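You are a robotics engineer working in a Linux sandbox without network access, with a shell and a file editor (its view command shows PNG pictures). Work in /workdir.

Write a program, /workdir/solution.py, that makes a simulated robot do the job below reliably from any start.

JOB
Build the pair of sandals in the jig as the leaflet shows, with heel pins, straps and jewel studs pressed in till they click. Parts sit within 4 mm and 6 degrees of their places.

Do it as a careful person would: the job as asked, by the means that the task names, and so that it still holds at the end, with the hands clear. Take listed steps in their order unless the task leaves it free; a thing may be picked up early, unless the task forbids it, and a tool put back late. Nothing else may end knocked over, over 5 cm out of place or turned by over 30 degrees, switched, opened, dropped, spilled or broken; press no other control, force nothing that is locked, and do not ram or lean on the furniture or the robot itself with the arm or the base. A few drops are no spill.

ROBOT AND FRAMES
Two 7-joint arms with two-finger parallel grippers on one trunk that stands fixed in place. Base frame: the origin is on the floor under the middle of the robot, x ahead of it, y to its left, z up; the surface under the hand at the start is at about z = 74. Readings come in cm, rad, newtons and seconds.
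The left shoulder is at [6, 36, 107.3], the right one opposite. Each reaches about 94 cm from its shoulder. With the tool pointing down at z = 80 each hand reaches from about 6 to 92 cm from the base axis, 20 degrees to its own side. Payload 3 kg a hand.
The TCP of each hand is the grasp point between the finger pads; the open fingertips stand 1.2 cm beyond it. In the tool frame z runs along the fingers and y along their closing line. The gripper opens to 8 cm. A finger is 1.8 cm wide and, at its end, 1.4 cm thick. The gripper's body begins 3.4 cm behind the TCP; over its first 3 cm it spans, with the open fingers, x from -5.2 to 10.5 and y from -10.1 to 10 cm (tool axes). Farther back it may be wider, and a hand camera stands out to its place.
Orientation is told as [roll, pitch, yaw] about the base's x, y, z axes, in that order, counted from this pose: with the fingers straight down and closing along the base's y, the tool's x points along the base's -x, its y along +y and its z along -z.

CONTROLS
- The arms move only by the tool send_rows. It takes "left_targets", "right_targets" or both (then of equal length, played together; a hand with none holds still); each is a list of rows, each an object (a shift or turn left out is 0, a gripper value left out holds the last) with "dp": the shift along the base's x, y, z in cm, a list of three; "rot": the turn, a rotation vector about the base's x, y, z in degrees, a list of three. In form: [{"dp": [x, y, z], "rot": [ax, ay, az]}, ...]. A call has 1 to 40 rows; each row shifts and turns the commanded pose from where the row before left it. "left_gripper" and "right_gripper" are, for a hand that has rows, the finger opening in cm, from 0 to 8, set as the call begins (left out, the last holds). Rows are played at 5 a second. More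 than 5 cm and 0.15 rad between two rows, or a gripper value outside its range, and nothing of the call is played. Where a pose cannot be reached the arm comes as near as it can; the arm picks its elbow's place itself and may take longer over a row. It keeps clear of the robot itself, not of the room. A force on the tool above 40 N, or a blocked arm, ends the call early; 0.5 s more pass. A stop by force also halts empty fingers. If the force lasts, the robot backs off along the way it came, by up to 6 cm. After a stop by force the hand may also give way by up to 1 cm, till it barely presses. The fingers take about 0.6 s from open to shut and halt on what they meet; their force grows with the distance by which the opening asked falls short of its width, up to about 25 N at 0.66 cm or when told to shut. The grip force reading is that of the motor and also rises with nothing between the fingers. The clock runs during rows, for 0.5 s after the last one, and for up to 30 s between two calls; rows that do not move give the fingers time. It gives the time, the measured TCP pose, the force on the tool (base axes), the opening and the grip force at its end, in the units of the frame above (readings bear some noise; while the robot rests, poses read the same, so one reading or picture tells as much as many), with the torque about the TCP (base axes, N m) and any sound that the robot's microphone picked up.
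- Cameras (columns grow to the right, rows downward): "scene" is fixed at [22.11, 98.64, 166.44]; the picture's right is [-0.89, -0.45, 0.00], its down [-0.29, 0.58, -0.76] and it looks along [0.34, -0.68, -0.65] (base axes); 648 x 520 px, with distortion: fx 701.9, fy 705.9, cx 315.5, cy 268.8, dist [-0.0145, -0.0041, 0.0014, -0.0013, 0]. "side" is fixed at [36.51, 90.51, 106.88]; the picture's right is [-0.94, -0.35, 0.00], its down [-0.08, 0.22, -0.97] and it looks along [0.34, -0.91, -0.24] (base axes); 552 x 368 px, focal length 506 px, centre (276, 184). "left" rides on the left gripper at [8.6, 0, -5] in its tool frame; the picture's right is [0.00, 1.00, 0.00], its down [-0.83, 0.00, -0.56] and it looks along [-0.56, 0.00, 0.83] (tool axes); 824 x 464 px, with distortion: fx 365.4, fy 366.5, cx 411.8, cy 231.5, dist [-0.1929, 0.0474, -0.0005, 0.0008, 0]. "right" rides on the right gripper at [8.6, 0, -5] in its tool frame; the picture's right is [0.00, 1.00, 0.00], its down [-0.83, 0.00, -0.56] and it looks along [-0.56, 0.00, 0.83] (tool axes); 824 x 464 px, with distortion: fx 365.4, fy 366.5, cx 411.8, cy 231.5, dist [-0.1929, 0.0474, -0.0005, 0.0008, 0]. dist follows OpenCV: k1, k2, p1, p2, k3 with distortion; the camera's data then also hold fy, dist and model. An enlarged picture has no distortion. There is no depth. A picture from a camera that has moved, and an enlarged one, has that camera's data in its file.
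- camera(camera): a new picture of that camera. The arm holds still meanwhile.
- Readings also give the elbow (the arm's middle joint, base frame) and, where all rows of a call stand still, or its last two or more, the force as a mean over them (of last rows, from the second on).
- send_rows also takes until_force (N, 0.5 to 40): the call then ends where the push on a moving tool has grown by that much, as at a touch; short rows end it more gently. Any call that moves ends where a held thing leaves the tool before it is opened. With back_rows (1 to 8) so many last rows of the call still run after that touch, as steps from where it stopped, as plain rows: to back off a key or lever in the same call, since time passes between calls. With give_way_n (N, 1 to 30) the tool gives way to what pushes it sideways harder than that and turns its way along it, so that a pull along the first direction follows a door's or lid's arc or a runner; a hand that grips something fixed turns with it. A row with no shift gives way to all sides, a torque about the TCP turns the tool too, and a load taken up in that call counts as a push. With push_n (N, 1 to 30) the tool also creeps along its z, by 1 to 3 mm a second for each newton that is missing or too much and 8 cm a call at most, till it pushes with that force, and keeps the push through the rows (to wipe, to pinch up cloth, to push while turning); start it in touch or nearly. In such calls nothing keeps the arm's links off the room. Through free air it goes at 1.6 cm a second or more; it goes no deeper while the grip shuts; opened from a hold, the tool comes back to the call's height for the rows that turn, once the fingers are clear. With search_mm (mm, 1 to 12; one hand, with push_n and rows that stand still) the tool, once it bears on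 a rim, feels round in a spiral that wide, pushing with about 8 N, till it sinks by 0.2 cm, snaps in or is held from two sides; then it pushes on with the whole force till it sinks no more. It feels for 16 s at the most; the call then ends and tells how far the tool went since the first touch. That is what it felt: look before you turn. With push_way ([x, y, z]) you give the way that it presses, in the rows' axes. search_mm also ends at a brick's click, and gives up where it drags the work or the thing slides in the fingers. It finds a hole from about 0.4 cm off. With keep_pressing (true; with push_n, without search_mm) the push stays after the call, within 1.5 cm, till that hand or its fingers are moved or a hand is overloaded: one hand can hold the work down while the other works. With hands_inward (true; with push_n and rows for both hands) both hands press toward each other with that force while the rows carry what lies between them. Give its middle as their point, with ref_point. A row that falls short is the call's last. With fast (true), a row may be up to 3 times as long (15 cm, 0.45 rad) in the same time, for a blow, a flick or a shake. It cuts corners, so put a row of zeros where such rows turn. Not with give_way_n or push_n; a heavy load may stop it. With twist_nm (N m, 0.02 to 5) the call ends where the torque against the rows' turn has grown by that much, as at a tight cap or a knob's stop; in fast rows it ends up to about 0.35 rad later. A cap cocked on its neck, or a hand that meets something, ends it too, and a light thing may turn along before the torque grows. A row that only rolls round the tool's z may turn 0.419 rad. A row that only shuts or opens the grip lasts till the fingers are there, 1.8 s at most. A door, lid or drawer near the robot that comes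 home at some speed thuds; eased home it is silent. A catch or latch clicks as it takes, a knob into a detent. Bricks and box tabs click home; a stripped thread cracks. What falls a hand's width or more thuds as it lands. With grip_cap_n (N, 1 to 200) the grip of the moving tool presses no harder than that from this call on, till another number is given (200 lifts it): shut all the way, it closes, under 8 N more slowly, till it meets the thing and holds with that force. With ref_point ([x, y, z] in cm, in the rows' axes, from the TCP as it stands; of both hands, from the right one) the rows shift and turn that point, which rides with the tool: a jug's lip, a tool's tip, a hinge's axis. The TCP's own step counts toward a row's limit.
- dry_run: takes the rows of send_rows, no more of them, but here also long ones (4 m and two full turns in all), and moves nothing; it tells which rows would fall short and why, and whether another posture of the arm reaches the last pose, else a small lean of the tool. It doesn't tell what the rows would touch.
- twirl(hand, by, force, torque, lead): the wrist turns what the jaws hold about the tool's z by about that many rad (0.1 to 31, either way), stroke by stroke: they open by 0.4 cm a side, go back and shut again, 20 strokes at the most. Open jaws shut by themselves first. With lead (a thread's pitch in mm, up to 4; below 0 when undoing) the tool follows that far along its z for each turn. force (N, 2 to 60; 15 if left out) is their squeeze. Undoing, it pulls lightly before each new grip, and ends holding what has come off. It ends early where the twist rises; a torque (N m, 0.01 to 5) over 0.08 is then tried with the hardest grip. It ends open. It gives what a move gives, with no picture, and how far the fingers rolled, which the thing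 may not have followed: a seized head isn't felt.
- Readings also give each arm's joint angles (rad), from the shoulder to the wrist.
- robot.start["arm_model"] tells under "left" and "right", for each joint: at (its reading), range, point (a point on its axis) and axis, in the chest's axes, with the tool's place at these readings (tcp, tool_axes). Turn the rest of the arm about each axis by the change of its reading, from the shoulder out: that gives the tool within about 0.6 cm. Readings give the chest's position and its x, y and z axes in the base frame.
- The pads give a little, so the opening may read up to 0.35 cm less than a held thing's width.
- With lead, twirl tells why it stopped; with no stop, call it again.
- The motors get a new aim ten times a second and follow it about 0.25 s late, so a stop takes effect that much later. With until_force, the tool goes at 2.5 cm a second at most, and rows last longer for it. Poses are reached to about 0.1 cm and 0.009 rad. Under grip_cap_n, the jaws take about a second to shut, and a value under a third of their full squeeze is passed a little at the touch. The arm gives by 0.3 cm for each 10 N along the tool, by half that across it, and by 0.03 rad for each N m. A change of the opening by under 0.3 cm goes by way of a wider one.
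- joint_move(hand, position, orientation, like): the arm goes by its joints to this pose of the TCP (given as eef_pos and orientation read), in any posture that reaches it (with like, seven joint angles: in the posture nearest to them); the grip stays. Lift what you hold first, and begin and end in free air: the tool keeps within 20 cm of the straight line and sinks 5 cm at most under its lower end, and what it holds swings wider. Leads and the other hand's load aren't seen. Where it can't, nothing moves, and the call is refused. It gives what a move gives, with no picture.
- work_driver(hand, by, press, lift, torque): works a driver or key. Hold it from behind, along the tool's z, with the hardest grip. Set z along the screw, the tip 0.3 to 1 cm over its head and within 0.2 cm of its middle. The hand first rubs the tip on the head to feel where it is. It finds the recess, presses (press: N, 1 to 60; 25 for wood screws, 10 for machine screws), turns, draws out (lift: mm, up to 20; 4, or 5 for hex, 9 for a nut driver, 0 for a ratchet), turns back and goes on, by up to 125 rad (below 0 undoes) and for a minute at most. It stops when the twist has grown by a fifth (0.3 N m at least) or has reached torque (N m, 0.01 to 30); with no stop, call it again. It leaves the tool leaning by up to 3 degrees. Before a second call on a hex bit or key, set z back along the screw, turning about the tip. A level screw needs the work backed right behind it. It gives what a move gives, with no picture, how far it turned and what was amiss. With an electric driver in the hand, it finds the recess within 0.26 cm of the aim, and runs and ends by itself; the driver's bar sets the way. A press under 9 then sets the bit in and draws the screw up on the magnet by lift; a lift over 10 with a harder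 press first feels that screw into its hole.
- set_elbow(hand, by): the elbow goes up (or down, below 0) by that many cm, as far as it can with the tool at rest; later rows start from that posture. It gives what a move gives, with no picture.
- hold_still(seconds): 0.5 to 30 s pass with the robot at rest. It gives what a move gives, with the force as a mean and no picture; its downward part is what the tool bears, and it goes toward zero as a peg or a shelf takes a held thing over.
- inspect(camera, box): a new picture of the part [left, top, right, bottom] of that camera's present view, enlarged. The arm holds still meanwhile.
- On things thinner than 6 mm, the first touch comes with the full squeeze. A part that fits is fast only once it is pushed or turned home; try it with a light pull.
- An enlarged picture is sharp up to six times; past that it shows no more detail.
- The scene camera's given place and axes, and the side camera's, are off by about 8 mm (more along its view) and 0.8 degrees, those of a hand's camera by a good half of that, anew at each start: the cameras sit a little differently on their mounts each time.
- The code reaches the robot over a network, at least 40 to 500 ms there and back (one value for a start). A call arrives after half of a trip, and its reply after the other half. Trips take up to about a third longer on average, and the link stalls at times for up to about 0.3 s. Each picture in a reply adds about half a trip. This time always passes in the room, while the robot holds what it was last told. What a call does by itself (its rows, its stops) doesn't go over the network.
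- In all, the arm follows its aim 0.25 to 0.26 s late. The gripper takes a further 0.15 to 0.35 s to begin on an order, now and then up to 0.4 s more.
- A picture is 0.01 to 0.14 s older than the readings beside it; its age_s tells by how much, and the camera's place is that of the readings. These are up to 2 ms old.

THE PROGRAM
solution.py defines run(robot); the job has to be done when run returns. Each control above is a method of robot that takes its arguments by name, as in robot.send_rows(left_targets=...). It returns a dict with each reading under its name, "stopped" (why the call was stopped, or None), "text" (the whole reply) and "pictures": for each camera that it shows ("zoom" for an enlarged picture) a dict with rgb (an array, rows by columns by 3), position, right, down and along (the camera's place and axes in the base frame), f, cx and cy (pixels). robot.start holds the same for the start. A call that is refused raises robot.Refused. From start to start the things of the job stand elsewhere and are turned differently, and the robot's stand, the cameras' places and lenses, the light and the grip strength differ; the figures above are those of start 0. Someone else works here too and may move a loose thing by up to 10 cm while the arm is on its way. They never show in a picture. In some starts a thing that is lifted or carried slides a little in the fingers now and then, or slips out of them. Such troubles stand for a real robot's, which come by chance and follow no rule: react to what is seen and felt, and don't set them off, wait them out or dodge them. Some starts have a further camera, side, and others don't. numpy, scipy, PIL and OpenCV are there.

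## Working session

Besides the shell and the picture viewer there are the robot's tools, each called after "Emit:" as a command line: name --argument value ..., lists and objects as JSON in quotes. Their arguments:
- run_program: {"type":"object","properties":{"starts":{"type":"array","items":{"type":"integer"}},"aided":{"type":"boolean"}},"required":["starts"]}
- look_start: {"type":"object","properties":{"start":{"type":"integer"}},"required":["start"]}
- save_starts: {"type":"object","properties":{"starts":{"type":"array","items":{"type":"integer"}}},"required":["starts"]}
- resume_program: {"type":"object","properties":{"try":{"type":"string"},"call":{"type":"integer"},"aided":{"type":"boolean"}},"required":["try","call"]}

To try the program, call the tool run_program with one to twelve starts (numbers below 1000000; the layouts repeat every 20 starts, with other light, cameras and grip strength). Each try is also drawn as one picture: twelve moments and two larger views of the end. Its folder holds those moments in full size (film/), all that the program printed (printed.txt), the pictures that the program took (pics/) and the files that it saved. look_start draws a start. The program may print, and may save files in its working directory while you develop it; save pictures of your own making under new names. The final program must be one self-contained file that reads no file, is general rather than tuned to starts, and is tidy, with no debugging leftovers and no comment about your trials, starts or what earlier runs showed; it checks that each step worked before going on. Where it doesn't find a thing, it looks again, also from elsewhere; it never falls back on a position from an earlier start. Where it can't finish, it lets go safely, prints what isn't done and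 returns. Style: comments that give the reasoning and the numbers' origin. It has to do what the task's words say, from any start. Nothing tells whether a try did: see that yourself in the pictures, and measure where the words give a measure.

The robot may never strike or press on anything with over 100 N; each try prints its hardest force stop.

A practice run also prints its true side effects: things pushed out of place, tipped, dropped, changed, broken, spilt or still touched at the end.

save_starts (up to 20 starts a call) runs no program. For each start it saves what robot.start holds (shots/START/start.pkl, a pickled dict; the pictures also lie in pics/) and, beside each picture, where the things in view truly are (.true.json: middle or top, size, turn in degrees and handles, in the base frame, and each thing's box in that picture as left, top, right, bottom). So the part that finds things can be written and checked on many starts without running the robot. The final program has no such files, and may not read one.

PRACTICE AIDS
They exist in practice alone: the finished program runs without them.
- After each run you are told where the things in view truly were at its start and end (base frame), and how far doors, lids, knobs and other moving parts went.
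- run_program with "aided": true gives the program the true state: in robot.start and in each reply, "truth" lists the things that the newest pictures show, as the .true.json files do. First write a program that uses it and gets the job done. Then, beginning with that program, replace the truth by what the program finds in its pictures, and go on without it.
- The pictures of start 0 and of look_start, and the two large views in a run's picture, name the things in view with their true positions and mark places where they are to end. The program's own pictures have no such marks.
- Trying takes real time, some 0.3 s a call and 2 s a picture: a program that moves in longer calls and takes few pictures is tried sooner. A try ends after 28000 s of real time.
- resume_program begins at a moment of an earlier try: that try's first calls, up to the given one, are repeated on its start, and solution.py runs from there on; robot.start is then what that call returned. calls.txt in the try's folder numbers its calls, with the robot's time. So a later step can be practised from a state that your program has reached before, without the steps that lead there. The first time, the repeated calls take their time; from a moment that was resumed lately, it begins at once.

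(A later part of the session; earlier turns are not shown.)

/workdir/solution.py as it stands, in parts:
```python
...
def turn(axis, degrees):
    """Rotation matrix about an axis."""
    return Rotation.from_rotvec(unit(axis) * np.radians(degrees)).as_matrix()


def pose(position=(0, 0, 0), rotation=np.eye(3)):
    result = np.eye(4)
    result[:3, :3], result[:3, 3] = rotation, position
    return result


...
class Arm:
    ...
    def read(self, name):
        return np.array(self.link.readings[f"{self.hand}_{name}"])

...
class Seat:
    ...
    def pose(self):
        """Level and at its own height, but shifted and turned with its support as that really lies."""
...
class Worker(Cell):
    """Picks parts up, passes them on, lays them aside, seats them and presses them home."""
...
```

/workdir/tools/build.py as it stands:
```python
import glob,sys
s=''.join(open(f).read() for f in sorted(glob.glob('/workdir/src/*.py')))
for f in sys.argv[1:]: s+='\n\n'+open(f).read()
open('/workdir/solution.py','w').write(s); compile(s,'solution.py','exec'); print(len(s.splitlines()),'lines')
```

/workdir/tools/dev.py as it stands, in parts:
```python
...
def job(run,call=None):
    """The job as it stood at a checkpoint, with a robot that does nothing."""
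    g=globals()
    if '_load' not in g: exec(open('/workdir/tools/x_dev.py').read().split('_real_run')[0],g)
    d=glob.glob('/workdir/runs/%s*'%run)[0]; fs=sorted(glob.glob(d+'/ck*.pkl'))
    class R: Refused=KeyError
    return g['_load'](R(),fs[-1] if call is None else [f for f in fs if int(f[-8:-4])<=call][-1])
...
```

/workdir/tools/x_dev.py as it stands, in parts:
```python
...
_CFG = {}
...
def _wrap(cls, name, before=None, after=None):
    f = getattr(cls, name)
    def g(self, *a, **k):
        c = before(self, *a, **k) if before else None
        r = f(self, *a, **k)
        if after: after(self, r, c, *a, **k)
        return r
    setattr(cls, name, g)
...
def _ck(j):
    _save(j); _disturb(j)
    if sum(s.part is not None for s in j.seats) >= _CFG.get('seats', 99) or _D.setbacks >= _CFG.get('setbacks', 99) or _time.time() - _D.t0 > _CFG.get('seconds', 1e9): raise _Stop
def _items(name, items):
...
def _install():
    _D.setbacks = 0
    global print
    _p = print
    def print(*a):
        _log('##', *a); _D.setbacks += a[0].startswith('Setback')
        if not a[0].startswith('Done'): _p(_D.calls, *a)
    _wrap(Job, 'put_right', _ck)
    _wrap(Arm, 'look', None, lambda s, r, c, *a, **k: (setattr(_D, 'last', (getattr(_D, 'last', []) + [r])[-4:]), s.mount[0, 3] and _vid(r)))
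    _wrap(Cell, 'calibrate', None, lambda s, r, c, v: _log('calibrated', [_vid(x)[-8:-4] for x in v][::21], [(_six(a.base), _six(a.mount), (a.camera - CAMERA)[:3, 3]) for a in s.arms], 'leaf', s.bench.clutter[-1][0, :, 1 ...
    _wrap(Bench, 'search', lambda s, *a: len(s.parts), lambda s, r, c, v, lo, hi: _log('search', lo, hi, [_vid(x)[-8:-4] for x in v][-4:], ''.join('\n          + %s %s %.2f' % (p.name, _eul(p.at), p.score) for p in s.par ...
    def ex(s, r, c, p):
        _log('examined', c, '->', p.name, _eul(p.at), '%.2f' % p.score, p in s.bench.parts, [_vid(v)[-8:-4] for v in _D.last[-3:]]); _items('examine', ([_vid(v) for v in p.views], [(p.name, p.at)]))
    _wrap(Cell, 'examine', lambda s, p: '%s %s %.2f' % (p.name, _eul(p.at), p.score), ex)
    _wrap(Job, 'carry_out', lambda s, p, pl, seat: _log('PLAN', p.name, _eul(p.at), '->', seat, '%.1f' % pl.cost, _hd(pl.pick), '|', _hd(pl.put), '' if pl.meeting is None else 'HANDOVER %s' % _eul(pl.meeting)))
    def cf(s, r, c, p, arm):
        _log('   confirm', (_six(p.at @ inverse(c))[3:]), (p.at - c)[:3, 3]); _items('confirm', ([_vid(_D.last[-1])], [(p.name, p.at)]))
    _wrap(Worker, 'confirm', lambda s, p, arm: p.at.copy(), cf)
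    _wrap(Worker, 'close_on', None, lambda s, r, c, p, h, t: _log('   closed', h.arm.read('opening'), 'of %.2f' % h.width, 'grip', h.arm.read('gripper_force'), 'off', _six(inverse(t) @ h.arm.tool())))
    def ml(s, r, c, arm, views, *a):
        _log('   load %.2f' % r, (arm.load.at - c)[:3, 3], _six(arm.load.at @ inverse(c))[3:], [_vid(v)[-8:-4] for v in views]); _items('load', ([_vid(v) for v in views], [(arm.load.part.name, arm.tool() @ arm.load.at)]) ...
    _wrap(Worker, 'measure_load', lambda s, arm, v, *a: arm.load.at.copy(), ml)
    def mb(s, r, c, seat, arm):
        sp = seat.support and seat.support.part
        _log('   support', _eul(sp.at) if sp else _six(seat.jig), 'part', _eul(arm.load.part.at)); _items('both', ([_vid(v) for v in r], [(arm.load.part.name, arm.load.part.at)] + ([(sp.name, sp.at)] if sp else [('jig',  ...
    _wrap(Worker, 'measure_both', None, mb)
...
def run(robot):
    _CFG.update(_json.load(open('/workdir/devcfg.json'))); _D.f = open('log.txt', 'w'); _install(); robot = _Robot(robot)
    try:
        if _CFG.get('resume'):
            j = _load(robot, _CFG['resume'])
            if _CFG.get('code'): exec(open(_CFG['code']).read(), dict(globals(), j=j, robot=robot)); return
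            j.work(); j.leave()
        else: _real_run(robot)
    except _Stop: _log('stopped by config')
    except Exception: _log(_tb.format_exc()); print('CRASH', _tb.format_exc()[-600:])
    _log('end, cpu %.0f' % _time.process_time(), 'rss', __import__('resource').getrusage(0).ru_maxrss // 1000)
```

```bash
cd /workdir; cat src/f_plan.py
```

```text
# ---------------------------------------------------------------- ways to hold a part

def on_arch(x, height, y=0):
    return np.array([x, y, arch_height(x) + height])


def plate_pinches(side, thickness, inset):
    middle = thickness / 2
    return [(on_arch(1.7, middle), Y, 5.57 - 2 * inset, 0), (on_arch(0.2, middle), Y, 5.54 - 2 * inset, 0.5),
            (on_arch(6.2, middle, 0.52 * side), turn(Z, 4 * side) @ Y, 5.4 - 2 * inset, 1.5)] + [
        (on_arch(x, middle, y * side), Z, thickness, 2) for x, y in ((-2.1, 0), (13.8, 3.1), (13.8, -3.1))]


def strap_pinches(name):
    arch, band = ARCH[name], BAND[name]
    shoulders = [((0, side * (y - 0.1), z), X, band, 1.2) for y, z in (arch[:4] + arch[1:] - [0, 0.15]) / 2 for side in (1, -1)]
    legs = [((band / 2 - 0.5, side * (arch[1, 0] - 0.15), arch[1, 1]), Y, 0.3, 2) for side in (1, -1)]
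    return [((0, 0, arch[1, 1]), Y, 2 * arch[1, 0], 0), ((0, 0, arch[-1, 1] - 0.13), X, band, 0.5),
            ((band / 2 - 0.5, 0, arch[-1, 1] - 0.13), Z, 0.25, 1.5)] + shoulders + legs


def rim_pinches(outline, z, cost):
    """Across a roundish outline at any heading; friction holds it best where the two contacts lie most nearly opposite."""
    pinches = []
    for axis in (turn(Z, heading) @ X for heading in (0, 22, 45, 68, 90, 112, 135, 158)):
        extent = outline @ axis[:2]
        a, b = (outline[np.abs(extent - end) < 0.02].mean(axis=0) for end in (extent.min(), extent.max()))
        pinches.append(((*(a + b) / 2, z), axis, np.ptp(extent), cost + angle(b - a, axis[:2]) / 15))
    return pinches


def peg_pinches(z, cost):
    """Across both pegs, or on one of them from any side."""
    return [((0, 0, z), X, 3.0, cost)] + [((x, 0, z + 0.1), turn(Z, side * heading) @ Y, 0.6, cost + 1.5)
                                          for x, side in ((-1.2, 1), (1.2, -1)) for heading in (-50, -25, 0, 25, 50)]


# Pairs of faces or edges that lie opposite each other: the point between them, the closing line, the
# width, and a cost that is higher where the hold is less sure.
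PINCHES = {
    "heel tip": rim_pinches(heel_outline(1, 1), 0.36, 0.4) + peg_pinches(1.25, 0) + [((0, 1.15, 0.3), Z, 0.6, 2)],
    "heel": rim_pinches(heel_outline(1.18, 1.42), 3.3, 0) + peg_pinches(3.9, 1) + [
        ((0, 0, 0.9), Y, 4.0, 2), ((0, 1.2, 1.7), Z, 3.4, 2)],
    "left sole": plate_pinches(1, 0.6, 0), "right sole": plate_pinches(-1, 0.6, 0),
    "left footbed": plate_pinches(1, 0.5, 0.05), "right footbed": plate_pinches(-1, 0.5, 0.05),
    "shank": [(on_arch(x, 0.08), Y, 1.5, cost) for x, cost in ((1.8, 0), (0, 0.3), (-1.3, 0.8), (3.3, 0.8), (4.9, 1), (7.2, 1.2))] + [
        (on_arch(x, 0.08, y), axis, 0.16, 1.2) for x, axis in ((-0.8, Z), (4.9, turn(Y, 32) @ Z), (7.2, turn(Y, 32) @ Z))
        for y in (-0.2, 0.2)],
    "pin": [((0, 0, 0.16), Y, 3.38, 0), ((0, 0, -1.9), Y, 0.5, 0.8), ((0, 0, -3.2), Y, 0.5, 1.2), ((1.2, 0, 0.21), Z, 0.42, 1.2)],
    "tall strap": strap_pinches("tall strap"), "low strap": strap_pinches("low strap"),
    "stud": [((0, 0, 0.3), Y, 2.0, 0), ((0, 0, -0.35), Y, 0.44, 1.5), ((0, 0, 0.22), Z, 1.61, 2)],
}
# Where on the pad a pinch may lie (tool x, z): the grooves cross at z = 0.38, the pad ends at 1.25.
PAD_SPOTS = ((0, 0.38), (0, 0.75), (0, 0.95), (0, 1.1), (0.5, 0.9), (-0.5, 0.9))
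# Left between a pad and the part on the way in: a few times the error of the part's measured place, or less where
# there is no room. The hand comes in along its fingers for the last few cm.
GAP, TIGHT, RUN_IN = 0.5, 0.22, 2.5

Hold = collections.namedtuple("Hold", "cost arm number grip width opening tool joints square")
Plan = collections.namedtuple("Plan", "cost pick put meeting")


def inside(solids, points, margin):
    """Which points lie in one of these convex solids, or within a margin of it."""
    hit = np.zeros(points.shape[:-1], bool)
    for solid in solids:
        corners = solid.reshape(-1, 3)
        near = np.ones_like(hit)
        for values, low, high in zip(np.moveaxis(points, -1, 0), corners.min(axis=0), corners.max(axis=0)):
            near &= (values > low - margin) & (values < high + margin)
        if near.any():
            planes = ConvexHull(corners).equations
            hit[near] |= (points[near] @ planes[:, :3].T + planes[:, 3]).max(axis=1) < margin
    return hit


def clashes(points, widths):
    """For a part's points in many tool frames: whether it is in the way of the hand, shut on it or coming in open."""
    beyond = np.where([False, True, False], np.abs(points) - widths[:, None, None] / 2, points)
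    which, near = np.nonzero((np.abs(beyond[..., 0]) < 1.3) & (beyond[..., 1] > 0) & (beyond[..., 2] < 1.5))
    beyond, gaps = beyond[which, near], np.minimum(GAP, 4 - widths[which, None] / 2)
    hit = inside([PAD, BACKING, SHAFT], beyond - 0.1 * Y, 0)
    hit |= inside([PAD, BACKING, SHAFT], beyond - gaps * Y + np.multiply.outer([0, 1, RUN_IN], Z)[:, None], 0.15).any(axis=0)
    return inside(BODY, points, 0.25).any(axis=1) | (np.bincount(which[hit], minlength=len(points)) > 0)


def pinch_frame(point, axis):
    """A pose of the tool with its TCP at a point and its closing line along an axis."""
    first = -Z if abs(axis[2]) < 0.5 else unit(np.cross(axis, Y))
    return pose(point, np.c_[np.cross(axis, first), axis, first])


def spot_cost(shape, x, z):
    """A hold near the pad's edge is less sure, the more so with a long part, whose weight wrings it out."""
    return max(1, shape.radius / 4) * (np.interp(z, (0.38, 0.75, 0.95, 1.1), (0, 0.1, 0.25, 0.55)) + np.abs(x))


def seen_from(tools, shape):
    """Some 600 of a part's points in each of these tool frames."""
    return placed(np.float32(np.linalg.inv(tools)), np.float32(shape.points[::1 + len(shape.points) // 600]))


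def levelled(shape, at):
    """A round part's pose, spun so that its y axis is level."""
    spun = shape.symmetry == ROUND and abs(at[2, 2]) < 0.999
    return at @ pose(rotation=turn(Z, np.degrees(np.arctan2(at[2, 1], at[2, 0])) * spun))


@functools.lru_cache(None)
def square_grips(name):
    """Each of a part's pinches from every side from which the hand gets at it."""
    shape, found, turns = SHAPES[name], [], np.arange(0, 360, 9)
    for point, axis, width, cost in PINCHES[name]:
        flips = (1, -1) if shape.symmetry == 1 or point[1] or axis[2] else (1,)       # else a spin does the same
        for flip, (x, z) in itertools.product(flips, PAD_SPOTS):
            tools = pinch_frame(point, flip * axis) @ many_poses(rotations=many_turns("Y", turns)) @ pose((-x, 0, -z))
            widths, costs = np.full(len(tools), width), cost + spot_cost(shape, x, z) + 0.15 * (turns % 90 > 0)
            found += itertools.compress(zip(tools, widths, costs, tools), ~clashes(seen_from(tools, shape), widths))
    return Grips(shape, found)


def skewed_poses(shape, frames, widths, draws):
    """Tools, their square counterparts and costs, from rows of six numbers between 0 and 1.

    They are skewed by up to 28 degrees, which rubber pads still hold. The skew takes one contact toward the pad's edge,
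    so the hand goes on by that much.
    """
    spin, before, after, skew, aside, inward = (draws * (shape.symmetry, 360, 360, 28, 2, 1)).T
    frames = many_poses(rotations=many_turns("Z", np.floor(spin) * 360 / shape.symmetry)) @ frames
    tilts = many_turns("YZY", before - after, skew, after)
    lead = np.minimum(widths[:, None] / 2 * np.abs(tilts[:, 1]), (0.5, 0, 0.7))
    x, z = (aside - 1) * (0.5 - lead[:, 0]), 1.1 - 0.72 * inward ** 2
    spots = many_poses(np.c_[-x, 0 * x, lead[:, 2] - z])
    tools, squares = (frames @ many_poses(rotations=turns) @ spots for turns in (tilts, many_turns("Y", before)))
    return tools, squares, spot_cost(shape, x, z) + skew / 15


def centred(tools, widths, shape):
    """Skewed pads meet whatever of a part stands out farthest between them: the tools and widths for that, and the clashes."""
    points = seen_from(tools, shape)
    between = (np.abs(points[..., 1]) < widths[:, None] / 2 + 0.9) & inside([PAD], points * (1, 0, 1) + 0.5 * Y, 0)
    low, high = (way * np.where(between, way * points[..., 1], 0).max(axis=1) for way in (-1, 1))
    middles, widths = np.outer(low + high, Y) / 2, np.maximum(high - low, widths)
    return tools @ many_poses(middles), widths, clashes(points - np.float32(middles[:, None]), widths) | (widths > 7.5)


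def best_of_each(kinds, lacks, count):
    """The indices of the least lacks, about so many in all, shared evenly among the kinds."""
    order = np.argsort(lacks, kind="stable")
    return np.concatenate([order[kinds[order] == kind][:count // (kinds.max() + 1)] for kind in np.unique(kinds)])


def skewed_grips(part, ground, arms, rounds=14):
    """Grips for a part that lies where the hand can't be set square to any pinch.

    Few fit there, so they are drawn at random, and each round draws anew near those that lacked least room and reach.
    """
    shape, at, random, found = part.shape, levelled(part.shape, part.at), np.random.default_rng(0), []
    pinches = [(pinch_frame(point, flip * axis), *rest) for point, axis, *rest in PINCHES[part.name] for flip in (1, -1)]
    frames, widths, costs = (np.array(column) for column in zip(*pinches))
    kinds, draws = random.integers(len(pinches), size=40000), random.random((40000, 6))
    for _ in range(rounds):
        tools, squares, extras = skewed_poses(shape, frames[kinds], widths[kinds], draws)
        reach = np.max([arm.reach_left(at @ tools) for arm in arms], axis=0)
        lacks = np.maximum(0.4 - reach, 0) / 3 + np.maximum(angle((at @ tools)[:, :3, 2], -Z) - 65, 0) / 20
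        kept = best_of_each(kinds, lacks, 3000)
        tools, sizes, clashing = centred(tools[kept], widths[kinds[kept]], shape)
        lacks = lacks[kept] + np.clip(-headroom(ground, at @ tools, sizes + 2 * TIGHT), 0, 1.5) + 0.5 * clashing
        strays = sizes - widths[kinds[kept]]        # where the pads meet something else first, the part may be squeezed out
        extras = (extras + costs[kinds])[kept] + strays + 6 * np.maximum(strays - 0.5, 0)
        found += itertools.compress(zip(tools, sizes, extras, squares[kept]), lacks == 0)
        if len(found) > 1000:
            break
        parents = np.repeat(kept[best_of_each(kinds[kept], lacks, 400)], 8)
        spreads = np.outer(random.choice((0.1, 0.3, 1), len(parents)), (0.05, 0.04, 0.15, 0.3, 0.5, 0.3))
        kinds, draws = kinds[parents], draws[parents] + spreads * random.normal(size=spreads.shape)
        draws[:, 3:] = draws[:, 3:].clip(0, 1)
    return Grips(shape, found)


class Grips:
    """Ways to hold one kind of part: the tool's pose in the part's frame, the width, a cost, and that pose once more
    as it will be if the part turns square to the pads while they close."""

    def __init__(self, shape, found):
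        self.shape = shape
        self.tools, self.squares = (np.reshape([grip[column] for grip in found], (-1, 4, 4)) for column in (0, 3))
        self.widths, self.costs = (np.array([grip[column] for grip in found]) for column in (1, 2))

    def holds(self, at, ground, arms, lifts=(0,), among=None, upright=1.0):
        """For each arm and grip, the cheapest way to have the hand on a part in this pose.

        The part may be held up to a lift above that pose. A leaning hand costs more, by the factor
        upright, and so does a tight spot.
        """
        among = np.arange(len(self.tools)) if among is None else among
        parts = levelled(self.shape, at) @ np.array(spins(self.shape))
        tools, numbers = (parts[:, None] @ self.tools[among]).reshape(-1, 4, 4), np.tile(among, len(parts))
        lean, roll = angle(tools[:, :3, 2], -Z), np.abs(90 - angle(tools[:, :3, 1], Z))
        costs = upright * ((lean / 45) ** 2 + (roll / 25) ** 2)
        room = np.where((lean < 70) & (roll < 50) & np.any([arm.may_reach(tools) for arm in arms], axis=0), np.inf, -np.inf)
        for gap, back in ((TIGHT, 0), (0, 0), (TIGHT, RUN_IN / 2), (TIGHT, RUN_IN)):
            left = room >= -max(lifts)
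            tools, numbers, costs = tools[left], numbers[left], costs[left]
            room = np.minimum(room[left], headroom(ground, tools @ pose(-back * Z), self.widths[numbers] + 2 * gap))
        lift = np.r_[lifts, 0][np.searchsorted(lifts, -room)]
        tools, numbers, costs, lift = (column[room >= -max(lifts)] for column in (tools, numbers, costs, lift))
        tools[:, 2, 3] += lift
        wide = np.minimum(self.widths[numbers] + 2 * GAP, 8)
        tight = np.minimum(finger_room(ground, tools, wide, 0.2), finger_room(ground, tools @ pose(-1.5 * Z), wide, 0.2)) < -0.01
        openings = np.where(tight, self.widths[numbers] + 2 * TIGHT, wide)
        costs += 0.8 * tight + 0.5 * (lift - lifts[0]) / max(*lifts, 0.1)
        for margin, cost in ((0.35, 0.8), (0.7, 0.4), (1.2, 0.2)):
            costs += cost * (headroom(ground, tools, openings, margin) < -0.01)
        result = {}
        for arm in arms if len(tools) else []:
            joints, strain = arm.solve(tools, ground)
            total = costs + strain
            for i in np.argsort(-total):
                if np.isfinite(total[i]):
                    n = numbers[i]
                    result[arm, n] = Hold(total[i], arm, n, self.tools[n], self.widths[n], openings[i], tools[i], joints[i],
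                                          self.squares[n])
        return result

    def cheapest(self, holds, arm, most):
        """An arm's cheapest holds; of grips that differ only in the spot on the pad, two are enough."""
        kept = []
        for hold in sorted((h for h in holds.values() if h.arm is arm), key=lambda h: h.cost + self.costs[h.number]):
            alike = [k for k in kept if np.allclose(k.grip[:3, :3], hold.grip[:3, :3]) and np.abs(k.grip - hold.grip).max() < 0.8]
            kept += [hold] * (len(alike) < 2)
            if len(kept) == most:
                break
        return kept

    def plans(self, picks, puts):
        """Plans in which one hand does it all; the less its wrist has to turn, the better."""
        return [Plan(self.costs[pick.number] + pick.cost + put.cost + 0.1 * abs(pick.joints[6] - put.joints[6])
                     + 0.05 * abs(pick.joints[6] - pick.arm.read("joint angles")[6]), pick, put, None)
                for key, pick in picks.items() for put in [puts.get(key)] if put]

    def handovers(self, picks, puts, giver, taker, ground):
        """Plans in which one hand picks the part up and the other takes it over in the air."""
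        takes = [(put, spin @ put.grip) for put in self.cheapest(puts, taker, 24) for spin in spins(self.shape, 45)]
        pairs = [(self.costs[pick.number] + pick.cost + self.costs[put.number] + put.cost
                  + (1 + pick.grip[:3, 2] @ grip[:3, 2]) / 2, pick, put._replace(grip=grip))
                 for pick in self.cheapest(picks, giver, 60) for put, grip in takes]
        plans = []
        for cost, pick, put in sorted(pairs, key=lambda pair: pair[0]):
            if len(plans) < 8 and hands_fit(pick, put):
                strain, meeting = best_meeting(pick, put, ground)
                plans += [Plan(cost + strain, pick, put, meeting)] * bool(np.isfinite(strain))
        return plans


def hands_fit(one, other):
    """Whether two hands can be on one part at once, open and come away."""
    relative = inverse(one.grip) @ other.grip
    if one.grip[:3, 2] @ other.grip[:3, 2] > 0.2 or inside(BODY, apply(relative, BODY_POINTS), 1.5).any():
        return False
    finger = np.r_[PAD_POINTS, SHAFT_POINTS]
    for own, others in ((0, GAP), (0, 0), (GAP, 0)):
        fingers = apply(relative, np.vstack([(finger + (other.width / 2 + others) * Y) * [1, side, 1] for side in (1, -1)]))
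        solids = finger_solids(one.width + 2 * own)
        for away in (np.zeros(3), 1.5 * (Z if own else -relative[:3, 2])):
            if inside(solids, fingers + away, 0.25).any() or inside(BODY, fingers + away, 0.8).any():
                return False
    return not inside(solids, apply(relative, BODY_POINTS), 0.8).any()


def best_meeting(one, other, ground):
    """The part's pose, low over the free strip before the jig, that strains the two arms least."""
    turns = Rotation.random(700, random_state=0).as_matrix()
    meetings = np.array([pose((-7, 0, height), rotation) for rotation in turns for height in (13, 19)])
    strain = 0.03 * meetings[:, 2, 3]
    for hold in (one, other):       # each hand comes from its own side, and not from below
        along = (meetings @ hold.grip)[:, :3, 2]
        fine = (along[:, 2] < 0.25) & (along[:, 1] * SIDE[hold.arm.hand] < 0.2) & (along[:, 0] > -0.4)
        meetings, strain = meetings[fine], strain[fine]
    for hold in (one, other) * (len(meetings) > 0):
        tools = meetings @ hold.grip
        strain = strain + hold.arm.solve(tools, ground)[1] + 0.5 * (1 + tools[:, 2, 2])
        strain[np.minimum(headroom(ground, tools, 8, 1.5), headroom(ground, tools @ pose(-10 * Z), 8, 1.5)) < 1] = np.inf
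    return min(zip(strain, meetings), key=lambda found: found[0], default=(np.inf, None))


# ---------------------------------------------------------------- where the parts belong

Step = collections.namedtuple("Step", "name support offset entry guide lifts")
# The leaflet's order. offset: the part's place on its support. entry: how far above it the two first touch.
# guide: how much deeper it has to go for the tapered pegs or tabs to be surely in their holes; let go there, it slides
# in by itself. lifts: from how high it may be let go, where the fingers can't go all the way. The pin is let go before
# it starts to rub, 2.85 cm up: from there on it would lift the whole stack if the hand gave way.
STEPS = [
    Step("heel tip", None, (0, 0, 0), 0.3, 0.2, (0, 0.1, 0.18)),
    Step("heel", "heel tip", (0, 0, 0.6), 1.2, 0.22, (0,)),
    Step("{} sole", "heel", (0, 0, 3.4), 1.03, 0.2, (0, 0.2)),
    Step("shank", "{} sole", (0, 0, 0.4), 0.63, 0.3, (0.2, 0.3, 0.4, 0.5)),
    Step("{} footbed", "{} sole", (0, 0, 0.6), 0.45, 0.25, (0, 0.1, 0.2)),
    Step("pin", "{} footbed", (0, 0, 0.5), 4.73, 0.7, (3.15,)),
    Step("tall strap", "{} footbed", (SLOTS["tall strap"][0], 0, -3.5), 0.92, 0.2, (0, 0.2)),
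    Step("low strap", "{} footbed", (SLOTS["low strap"][0], 0, -3.5), 0.92, 0.2, (0, 0.2)),
    Step("stud", "tall strap", (0, 0, 4.6), 0.58, 0.2, (0, 0.1)),
]
SNAPS = ("pin", "tall strap", "low strap", "stud")


class Seat:
    """The place of one part in one sandal, and the part that has been put there."""

    def __init__(self, step, side, seats):
        self.name, self.side, self.step, self.part = step.name.format(side), side, step, None
        self.earlier, self.usual, self.resets = list(seats), None, 0
        self.jig = pose()       # how the nest looks shifted from close by
        self.support = next((s for s in seats if s.side == side and s.name == str(step.support).format(side)), None)
        self.nominal = (self.support.nominal if self.support else pose((0, NEST * SIDE[side], JIG_TOP))) @ pose(step.offset)

    def __str__(self):
        return f"{self.name} of the {self.side} sandal"

    def pose(self):
        """Level and at its own height, but shifted and turned with its support as that really lies."""
        if not self.support:
            return self.jig @ self.nominal
        x, y, _ = apply(self.support.part.at, self.step.offset)
        heading = twin(self.support.part.shape, self.support.part.at, self.nominal)[:, 0]
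        if self.name.endswith("sole"):         # the toe goes between the jig's stops, 13 cm ahead
            heading = (13, self.nominal[1, 3] - y)
        return pose((x, y, self.nominal[2, 3]), turn(Z, np.degrees(np.arctan2(heading[1], heading[0]))))

    def usual_holds(self, bare, arms):
        """The best few holds with which it will be filled, once the parts before it are in place."""
        if self.usual is None:
            grips, ground = square_grips(self.name), bare.bearing([Part(seat.name, seat.nominal) for seat in self.earlier])
            holds = grips.holds(self.nominal, ground, arms, self.step.lifts, upright=3)
            self.usual = {(arm, hold.number): hold for arm in arms for hold in grips.cheapest(holds, arm, 40)}
        return self.usual

    def is_next(self):
        return not self.part and (not self.support or self.support.part)

    def error(self, part):
        """How far a part's corners lie beside this seat at the most, and how far above it."""
        moved = apply(part.at, part.shape.hull) - apply(twin(part.shape, self.pose(), part.at), part.shape.hull)
        return np.linalg.norm(moved[:, :2], axis=1).max(), moved[:, 2].max()

    def takes(self, part):
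        """Whether a part stands in this seat's holes, if not all the way down. A pin can't stand anywhere else."""
        beside, above = self.error(part)
        play = 1.2 if self.name == "pin" else 0.35 + 0.12 * above
        return part.name == self.name and beside < play and above < self.step.entry + 0.1


# ---------------------------------------------------------------- laying a part aside

# Bare table before the racks, for the left hand; those on the other side and before the jig come last.
STRIP = [(x, y) for ys in ((17, 24, 31, 38, 45, 10), (-17, -10, -24, 3, -4, -31)) for x in (-9, -13) for y in ys]
BARE_TABLE = Ground([])
SPARE = 3       # cm kept free round a part that is laid there, for the fingers that will fetch it


def table_stances(part):
    """How a part may be laid down, with a cost: as nearly upright as it will rest, or as it lies now."""
    resting = STANCES[part.name][0 if stable(part.shape, -Z) else 1:]
    best = max(resting, key=lambda stance: stance[2, 2])
    same = max(resting, key=lambda stance: max((spin[:3, :3] @ stance[2]) @ part.at[2, :3] for spin in spins(part.shape)))
    return [(0, best)] + [(3, same)] * (same is not best)


def lying(shape, stance, heading, x, y):
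    """The pose of a part that rests on the table in a stance, with its middle over a spot."""
    rotation = turn(Z, heading) @ stance
    middle = rotation @ shape.centre
    return pose((x - middle[0], y - middle[1], -(shape.hull @ rotation[2]).min()), rotation)


def table_spots(part, ground, hand):
    """For each stance and heading, a pose on the bare table on a hand's side, with its cost."""
    for (extra, stance), heading in itertools.product(table_stances(part), range(-150, 181, 30)):
        for number, (x, y) in enumerate(STRIP):
            at = lying(part.shape, stance, heading, x, y * SIDE[hand])
            points = apply(at, part.shape.points)
            if points[:, 0].min() > TABLE_EDGE + 2 and ground.at(points, SPARE).max() == 0:
                yield extra + 0.02 * number, at
                break


# ---------------------------------------------------------------- shoving a part out of a corner

Shove = collections.namedtuple("Shove", "cost arm start travel opening")
# The shut fingers or one of the open ones: the opening, and the middle of the tip that shoves.
SHOVERS = ((0, (0, 0, FINGERTIP)), (8, (0, 4.6, FINGERTIP)), (8, (0, -4.6, FINGERTIP)))


def usable_turns(part, ground, arm, opening, fingertip):
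    """Turns of the hand, drawn at random, with which the arm can get a fingertip down to a part."""
    random, count = np.random.default_rng(0), 100000
    tools = many_poses(rotations=many_turns("ZYZ", random.random((count, 3)) * (360, 62, 360)) @ TOOL_DOWN)
    points = part.points()
    tools[:, :3, 3] = points[random.integers(len(points), size=count)] + Z - tools[:, :3, :3] @ fingertip
    tools = tools[arm.may_reach(tools)][:12000]
    tools = tools[room_under(ground, tools, BODY_POINTS, 0.1) > 0][:3000]
    return tools[np.isfinite(arm.solve(tools, ground)[1]), :3, :3] if len(tools) else []


def first_touches(part, way, ground, arm, turns, opening, fingertip):
    """Poses, drawn at random, from which a fingertip meets a part within 3 cm of going one way, and their costs.

    The hand is as low as it can be. The less it leans, the lower it meets the part, and the nearer to its middle, the better.
    """
    random, count = np.random.default_rng(0), 8000
    tools = many_poses(rotations=turns[random.integers(len(turns), size=count)])
    middle = apply(part.at, part.shape.middle)
    back, beside = random.uniform(-1, 1.8 - ((part.points() - middle) @ way).min(), count), random.uniform(-1.6, 1.6, count)
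    tools[:, :3, 3] = middle - np.outer(back, way) + np.outer(beside, np.cross(Z, way)) - tools[:, :3, :3] @ fingertip
    kept = np.nonzero(arm.may_reach(shifted(pose(), Z) @ tools))[0][:1500]
    tools, beside, alone = tools[kept], beside[kept], BARE_TABLE.bearing([part])
    tools[:, 2, 3] -= headroom(ground.bearing([part]), tools, opening, 0.1)
    bites = -np.array([finger_room(alone, pose(distance * way) @ tools, opening) for distance in (1, 2, 3)])
    height = (tools[:, :3, :3] @ fingertip + tools[:, :3, 3])[:, 2] - part.points()[:, 2].min()
    costs = (angle(tools[:, :3, 2], -Z) / 45) ** 2 + np.abs(beside) + height
    fine = (bites.max(axis=0) > 0.4) & (height < 1.5)
    return tools[fine], costs[fine]


def ease_of_picking(part, at, ground, arms):
    """What it would cost to pick a part up from about this pose; the more ways there are, the better."""
    for skewed in (False, True):
        grips = skewed_grips(Part(part.name, at), ground, arms, 1) if skewed else square_grips(part.name)
        costs = [hold.cost + grips.costs[hold.number] for hold in grips.holds(at, ground, arms).values()]
        if costs:
            return np.median(sorted(costs)[:9]) + 4 / len(costs)
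    return 20 + np.linalg.norm(at[:2, 3] - (STRIP[1][0], STRIP[1][1] * np.sign(at[1, 3])))      # at least nearer to the free strip


def free_travel(part, way, ground):
    """How many cm, up to 11, a part can slide one way before it meets something or nears the table's edge."""
    points = part.points()
    for distance in range(11):
        moved = points + (distance + 1) * way
        if (ground.at(moved, 0.1) > moved[:, 2] + 0.15).any() or moved[:, 0].min() < TABLE_EDGE + 4:
            return distance
    return 11


def shoves(part, ground, arms):
    """Ways to shove a part along what it lies on to a better place, best first."""
    found = []
    shovers = [(arm, usable_turns(part, ground, arm, *shover), *shover) for arm in arms for shover in SHOVERS]
    for heading, (arm, turns, opening, fingertip) in itertools.product(range(0, 360, 20), shovers):
        way, tools = turn(Z, heading) @ X, None
        for distance in range(1, 1 + free_travel(part, way, ground) * bool(len(turns))):
            if tools is None:
                tools, costs = first_touches(part, way, ground, arm, turns, opening, fingertip)
            free = headroom(ground, pose((distance + 1) * way) @ tools, opening, 0.1) > -0.02
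            tools, costs = tools[free], costs[free]
            if distance in (3, 7, 11) and len(tools):
                total = costs + np.maximum(*(arm.solve(pose(d * way) @ tools, ground)[1] for d in (0, distance + 1)))
                total += 0.7 * (headroom(ground, tools, opening, 0.6) < -0.02) + 0.08 * distance
                found.append(Shove(total.min(), arm, tools[total.argmin()], (distance + 1) * way, opening))
    onward = functools.lru_cache(None)(lambda *travel: ease_of_picking(part, shifted(part.at, travel - unit(travel)), ground, arms))
    now = ease_of_picking(part, part.at, ground, arms)
    rated = [shove._replace(cost=shove.cost + onward(*shove.travel)) for shove in found
             if np.isfinite(shove.cost) and onward(*shove.travel) < now - 0.5]
    return sorted(rated, key=lambda shove: shove.cost)


# ---------------------------------------------------------------- raking a part in from beyond reach

Stroke = collections.namedtuple("Stroke", "cost rake plan travel")
TOE = on_arch(SOLE[-1, 0], 0)


def raking_poses(part, rake, ground):
    """Poses of a sole or footbed whose toe is tilted down behind a part, with a cost, and the stroke toward the robot.

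    From a tilt of 30 degrees on, the underside pushes the part along rather than down. The toe keeps 0.4 cm clear.
    """
    middle, top, covered = apply(part.at, part.shape.middle), part.points()[:, 2].max(), ground.bearing([part])
    for heading in range(-45, 46, 15):
        way = turn(Z, heading) @ X
        travel = -way * free_travel(part, -way, ground)
        for tilt, beyond, beside in itertools.product((45, 37, 30), (4.5, 3, 1.8), (0, -1.5, 1.5)) if travel[0] < -3 else ():
            at = pose(middle + beyond * way + beside * np.cross(Z, way), turn(Z, heading) @ turn(Y, tilt)) @ pose(-TOE)
            points = apply(at, rake.shape.points)
            rise = Z * (0.4 - (points[:, 2] - covered.at(points, 0.2)).min())
            swept = points + rise + np.outer(np.linspace(0, 1, 6), travel)[:, None]
            if swept[..., 2].min() < top - 0.5 and (swept[..., 2] > ground.at(swept, 1.1) + 0.2).all():
                yield (45 - tilt) / 10 + abs(beside) / 2 + swept[..., 2].min() + travel[0] / 3, shifted(at, rise), travel


def strokes(part, rake, ground, arms):
    """Ways to draw a part nearer with a sole or footbed. It is held from behind its heel, which mostly takes a handover."""
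    grips, covered, found = square_grips(rake.name), ground.bearing([part]), []
    picks = grips.holds(rake.at, covered, arms)
    for cost, at, travel in sorted(raking_poses(part, rake, ground), key=lambda found: found[0])[:6 * bool(picks)]:
        ends = grips.holds(shifted(at, travel), ground, arms)
        puts = {key: hold for key, hold in grips.holds(at, covered, arms).items() if key in ends}
        plans = grips.plans(picks, puts) + grips.handovers(picks, puts, *arms, covered) + grips.handovers(picks, puts, *arms[::-1], covered)
        found += [Stroke(cost + plan.cost, rake, plan, travel) for plan in sorted(plans, key=lambda plan: plan.cost)[:1]]
    return found
```

```bash
cd /workdir; python - <<'E'
import re
s=open('tools/x_dev.py').read()
s=s.replace("""    _wrap(Job, 'put_right', _ck)
""","""    _wrap(Job, 'put_right', _ck)
    sk = _CFG.get('skew', {}).get(_os.getcwd().split('start')[-1])
    if sk:
        _aim = Worker.aim
        def aim(s, seat, hold, height):
            t = _aim(s, seat, hold, height)
            if seat.name.endswith('footbed'):
                c = seat.pose()[:3, 3]; t = pose(c) @ pose(rotation=turn(Z, sk[seat.side == 'right'])) @ pose(-c) @ t
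            return t
        Worker.aim = aim
""")
open('tools/x_dev.py','w').write(s)
import json
json.dump({"setbacks":12,"verbose":1,"fits":1,"seconds":3000,
 "disturb":{"212":[12,"left",0,0,2.7],"215":[18,"right",0,0,3],"216":[14,"left",0,0.8,0]},
 "skew":{"213":[1.3,-1.3],"219":[-1.3,1.3],"203":[1.0,1.0]}},open('devcfg.json','w'))
E
python tools/build.py tools/x_dev.py; python -c "import ast;ast.parse(open('solution.py').read())"
```

```text
3078 lines
```

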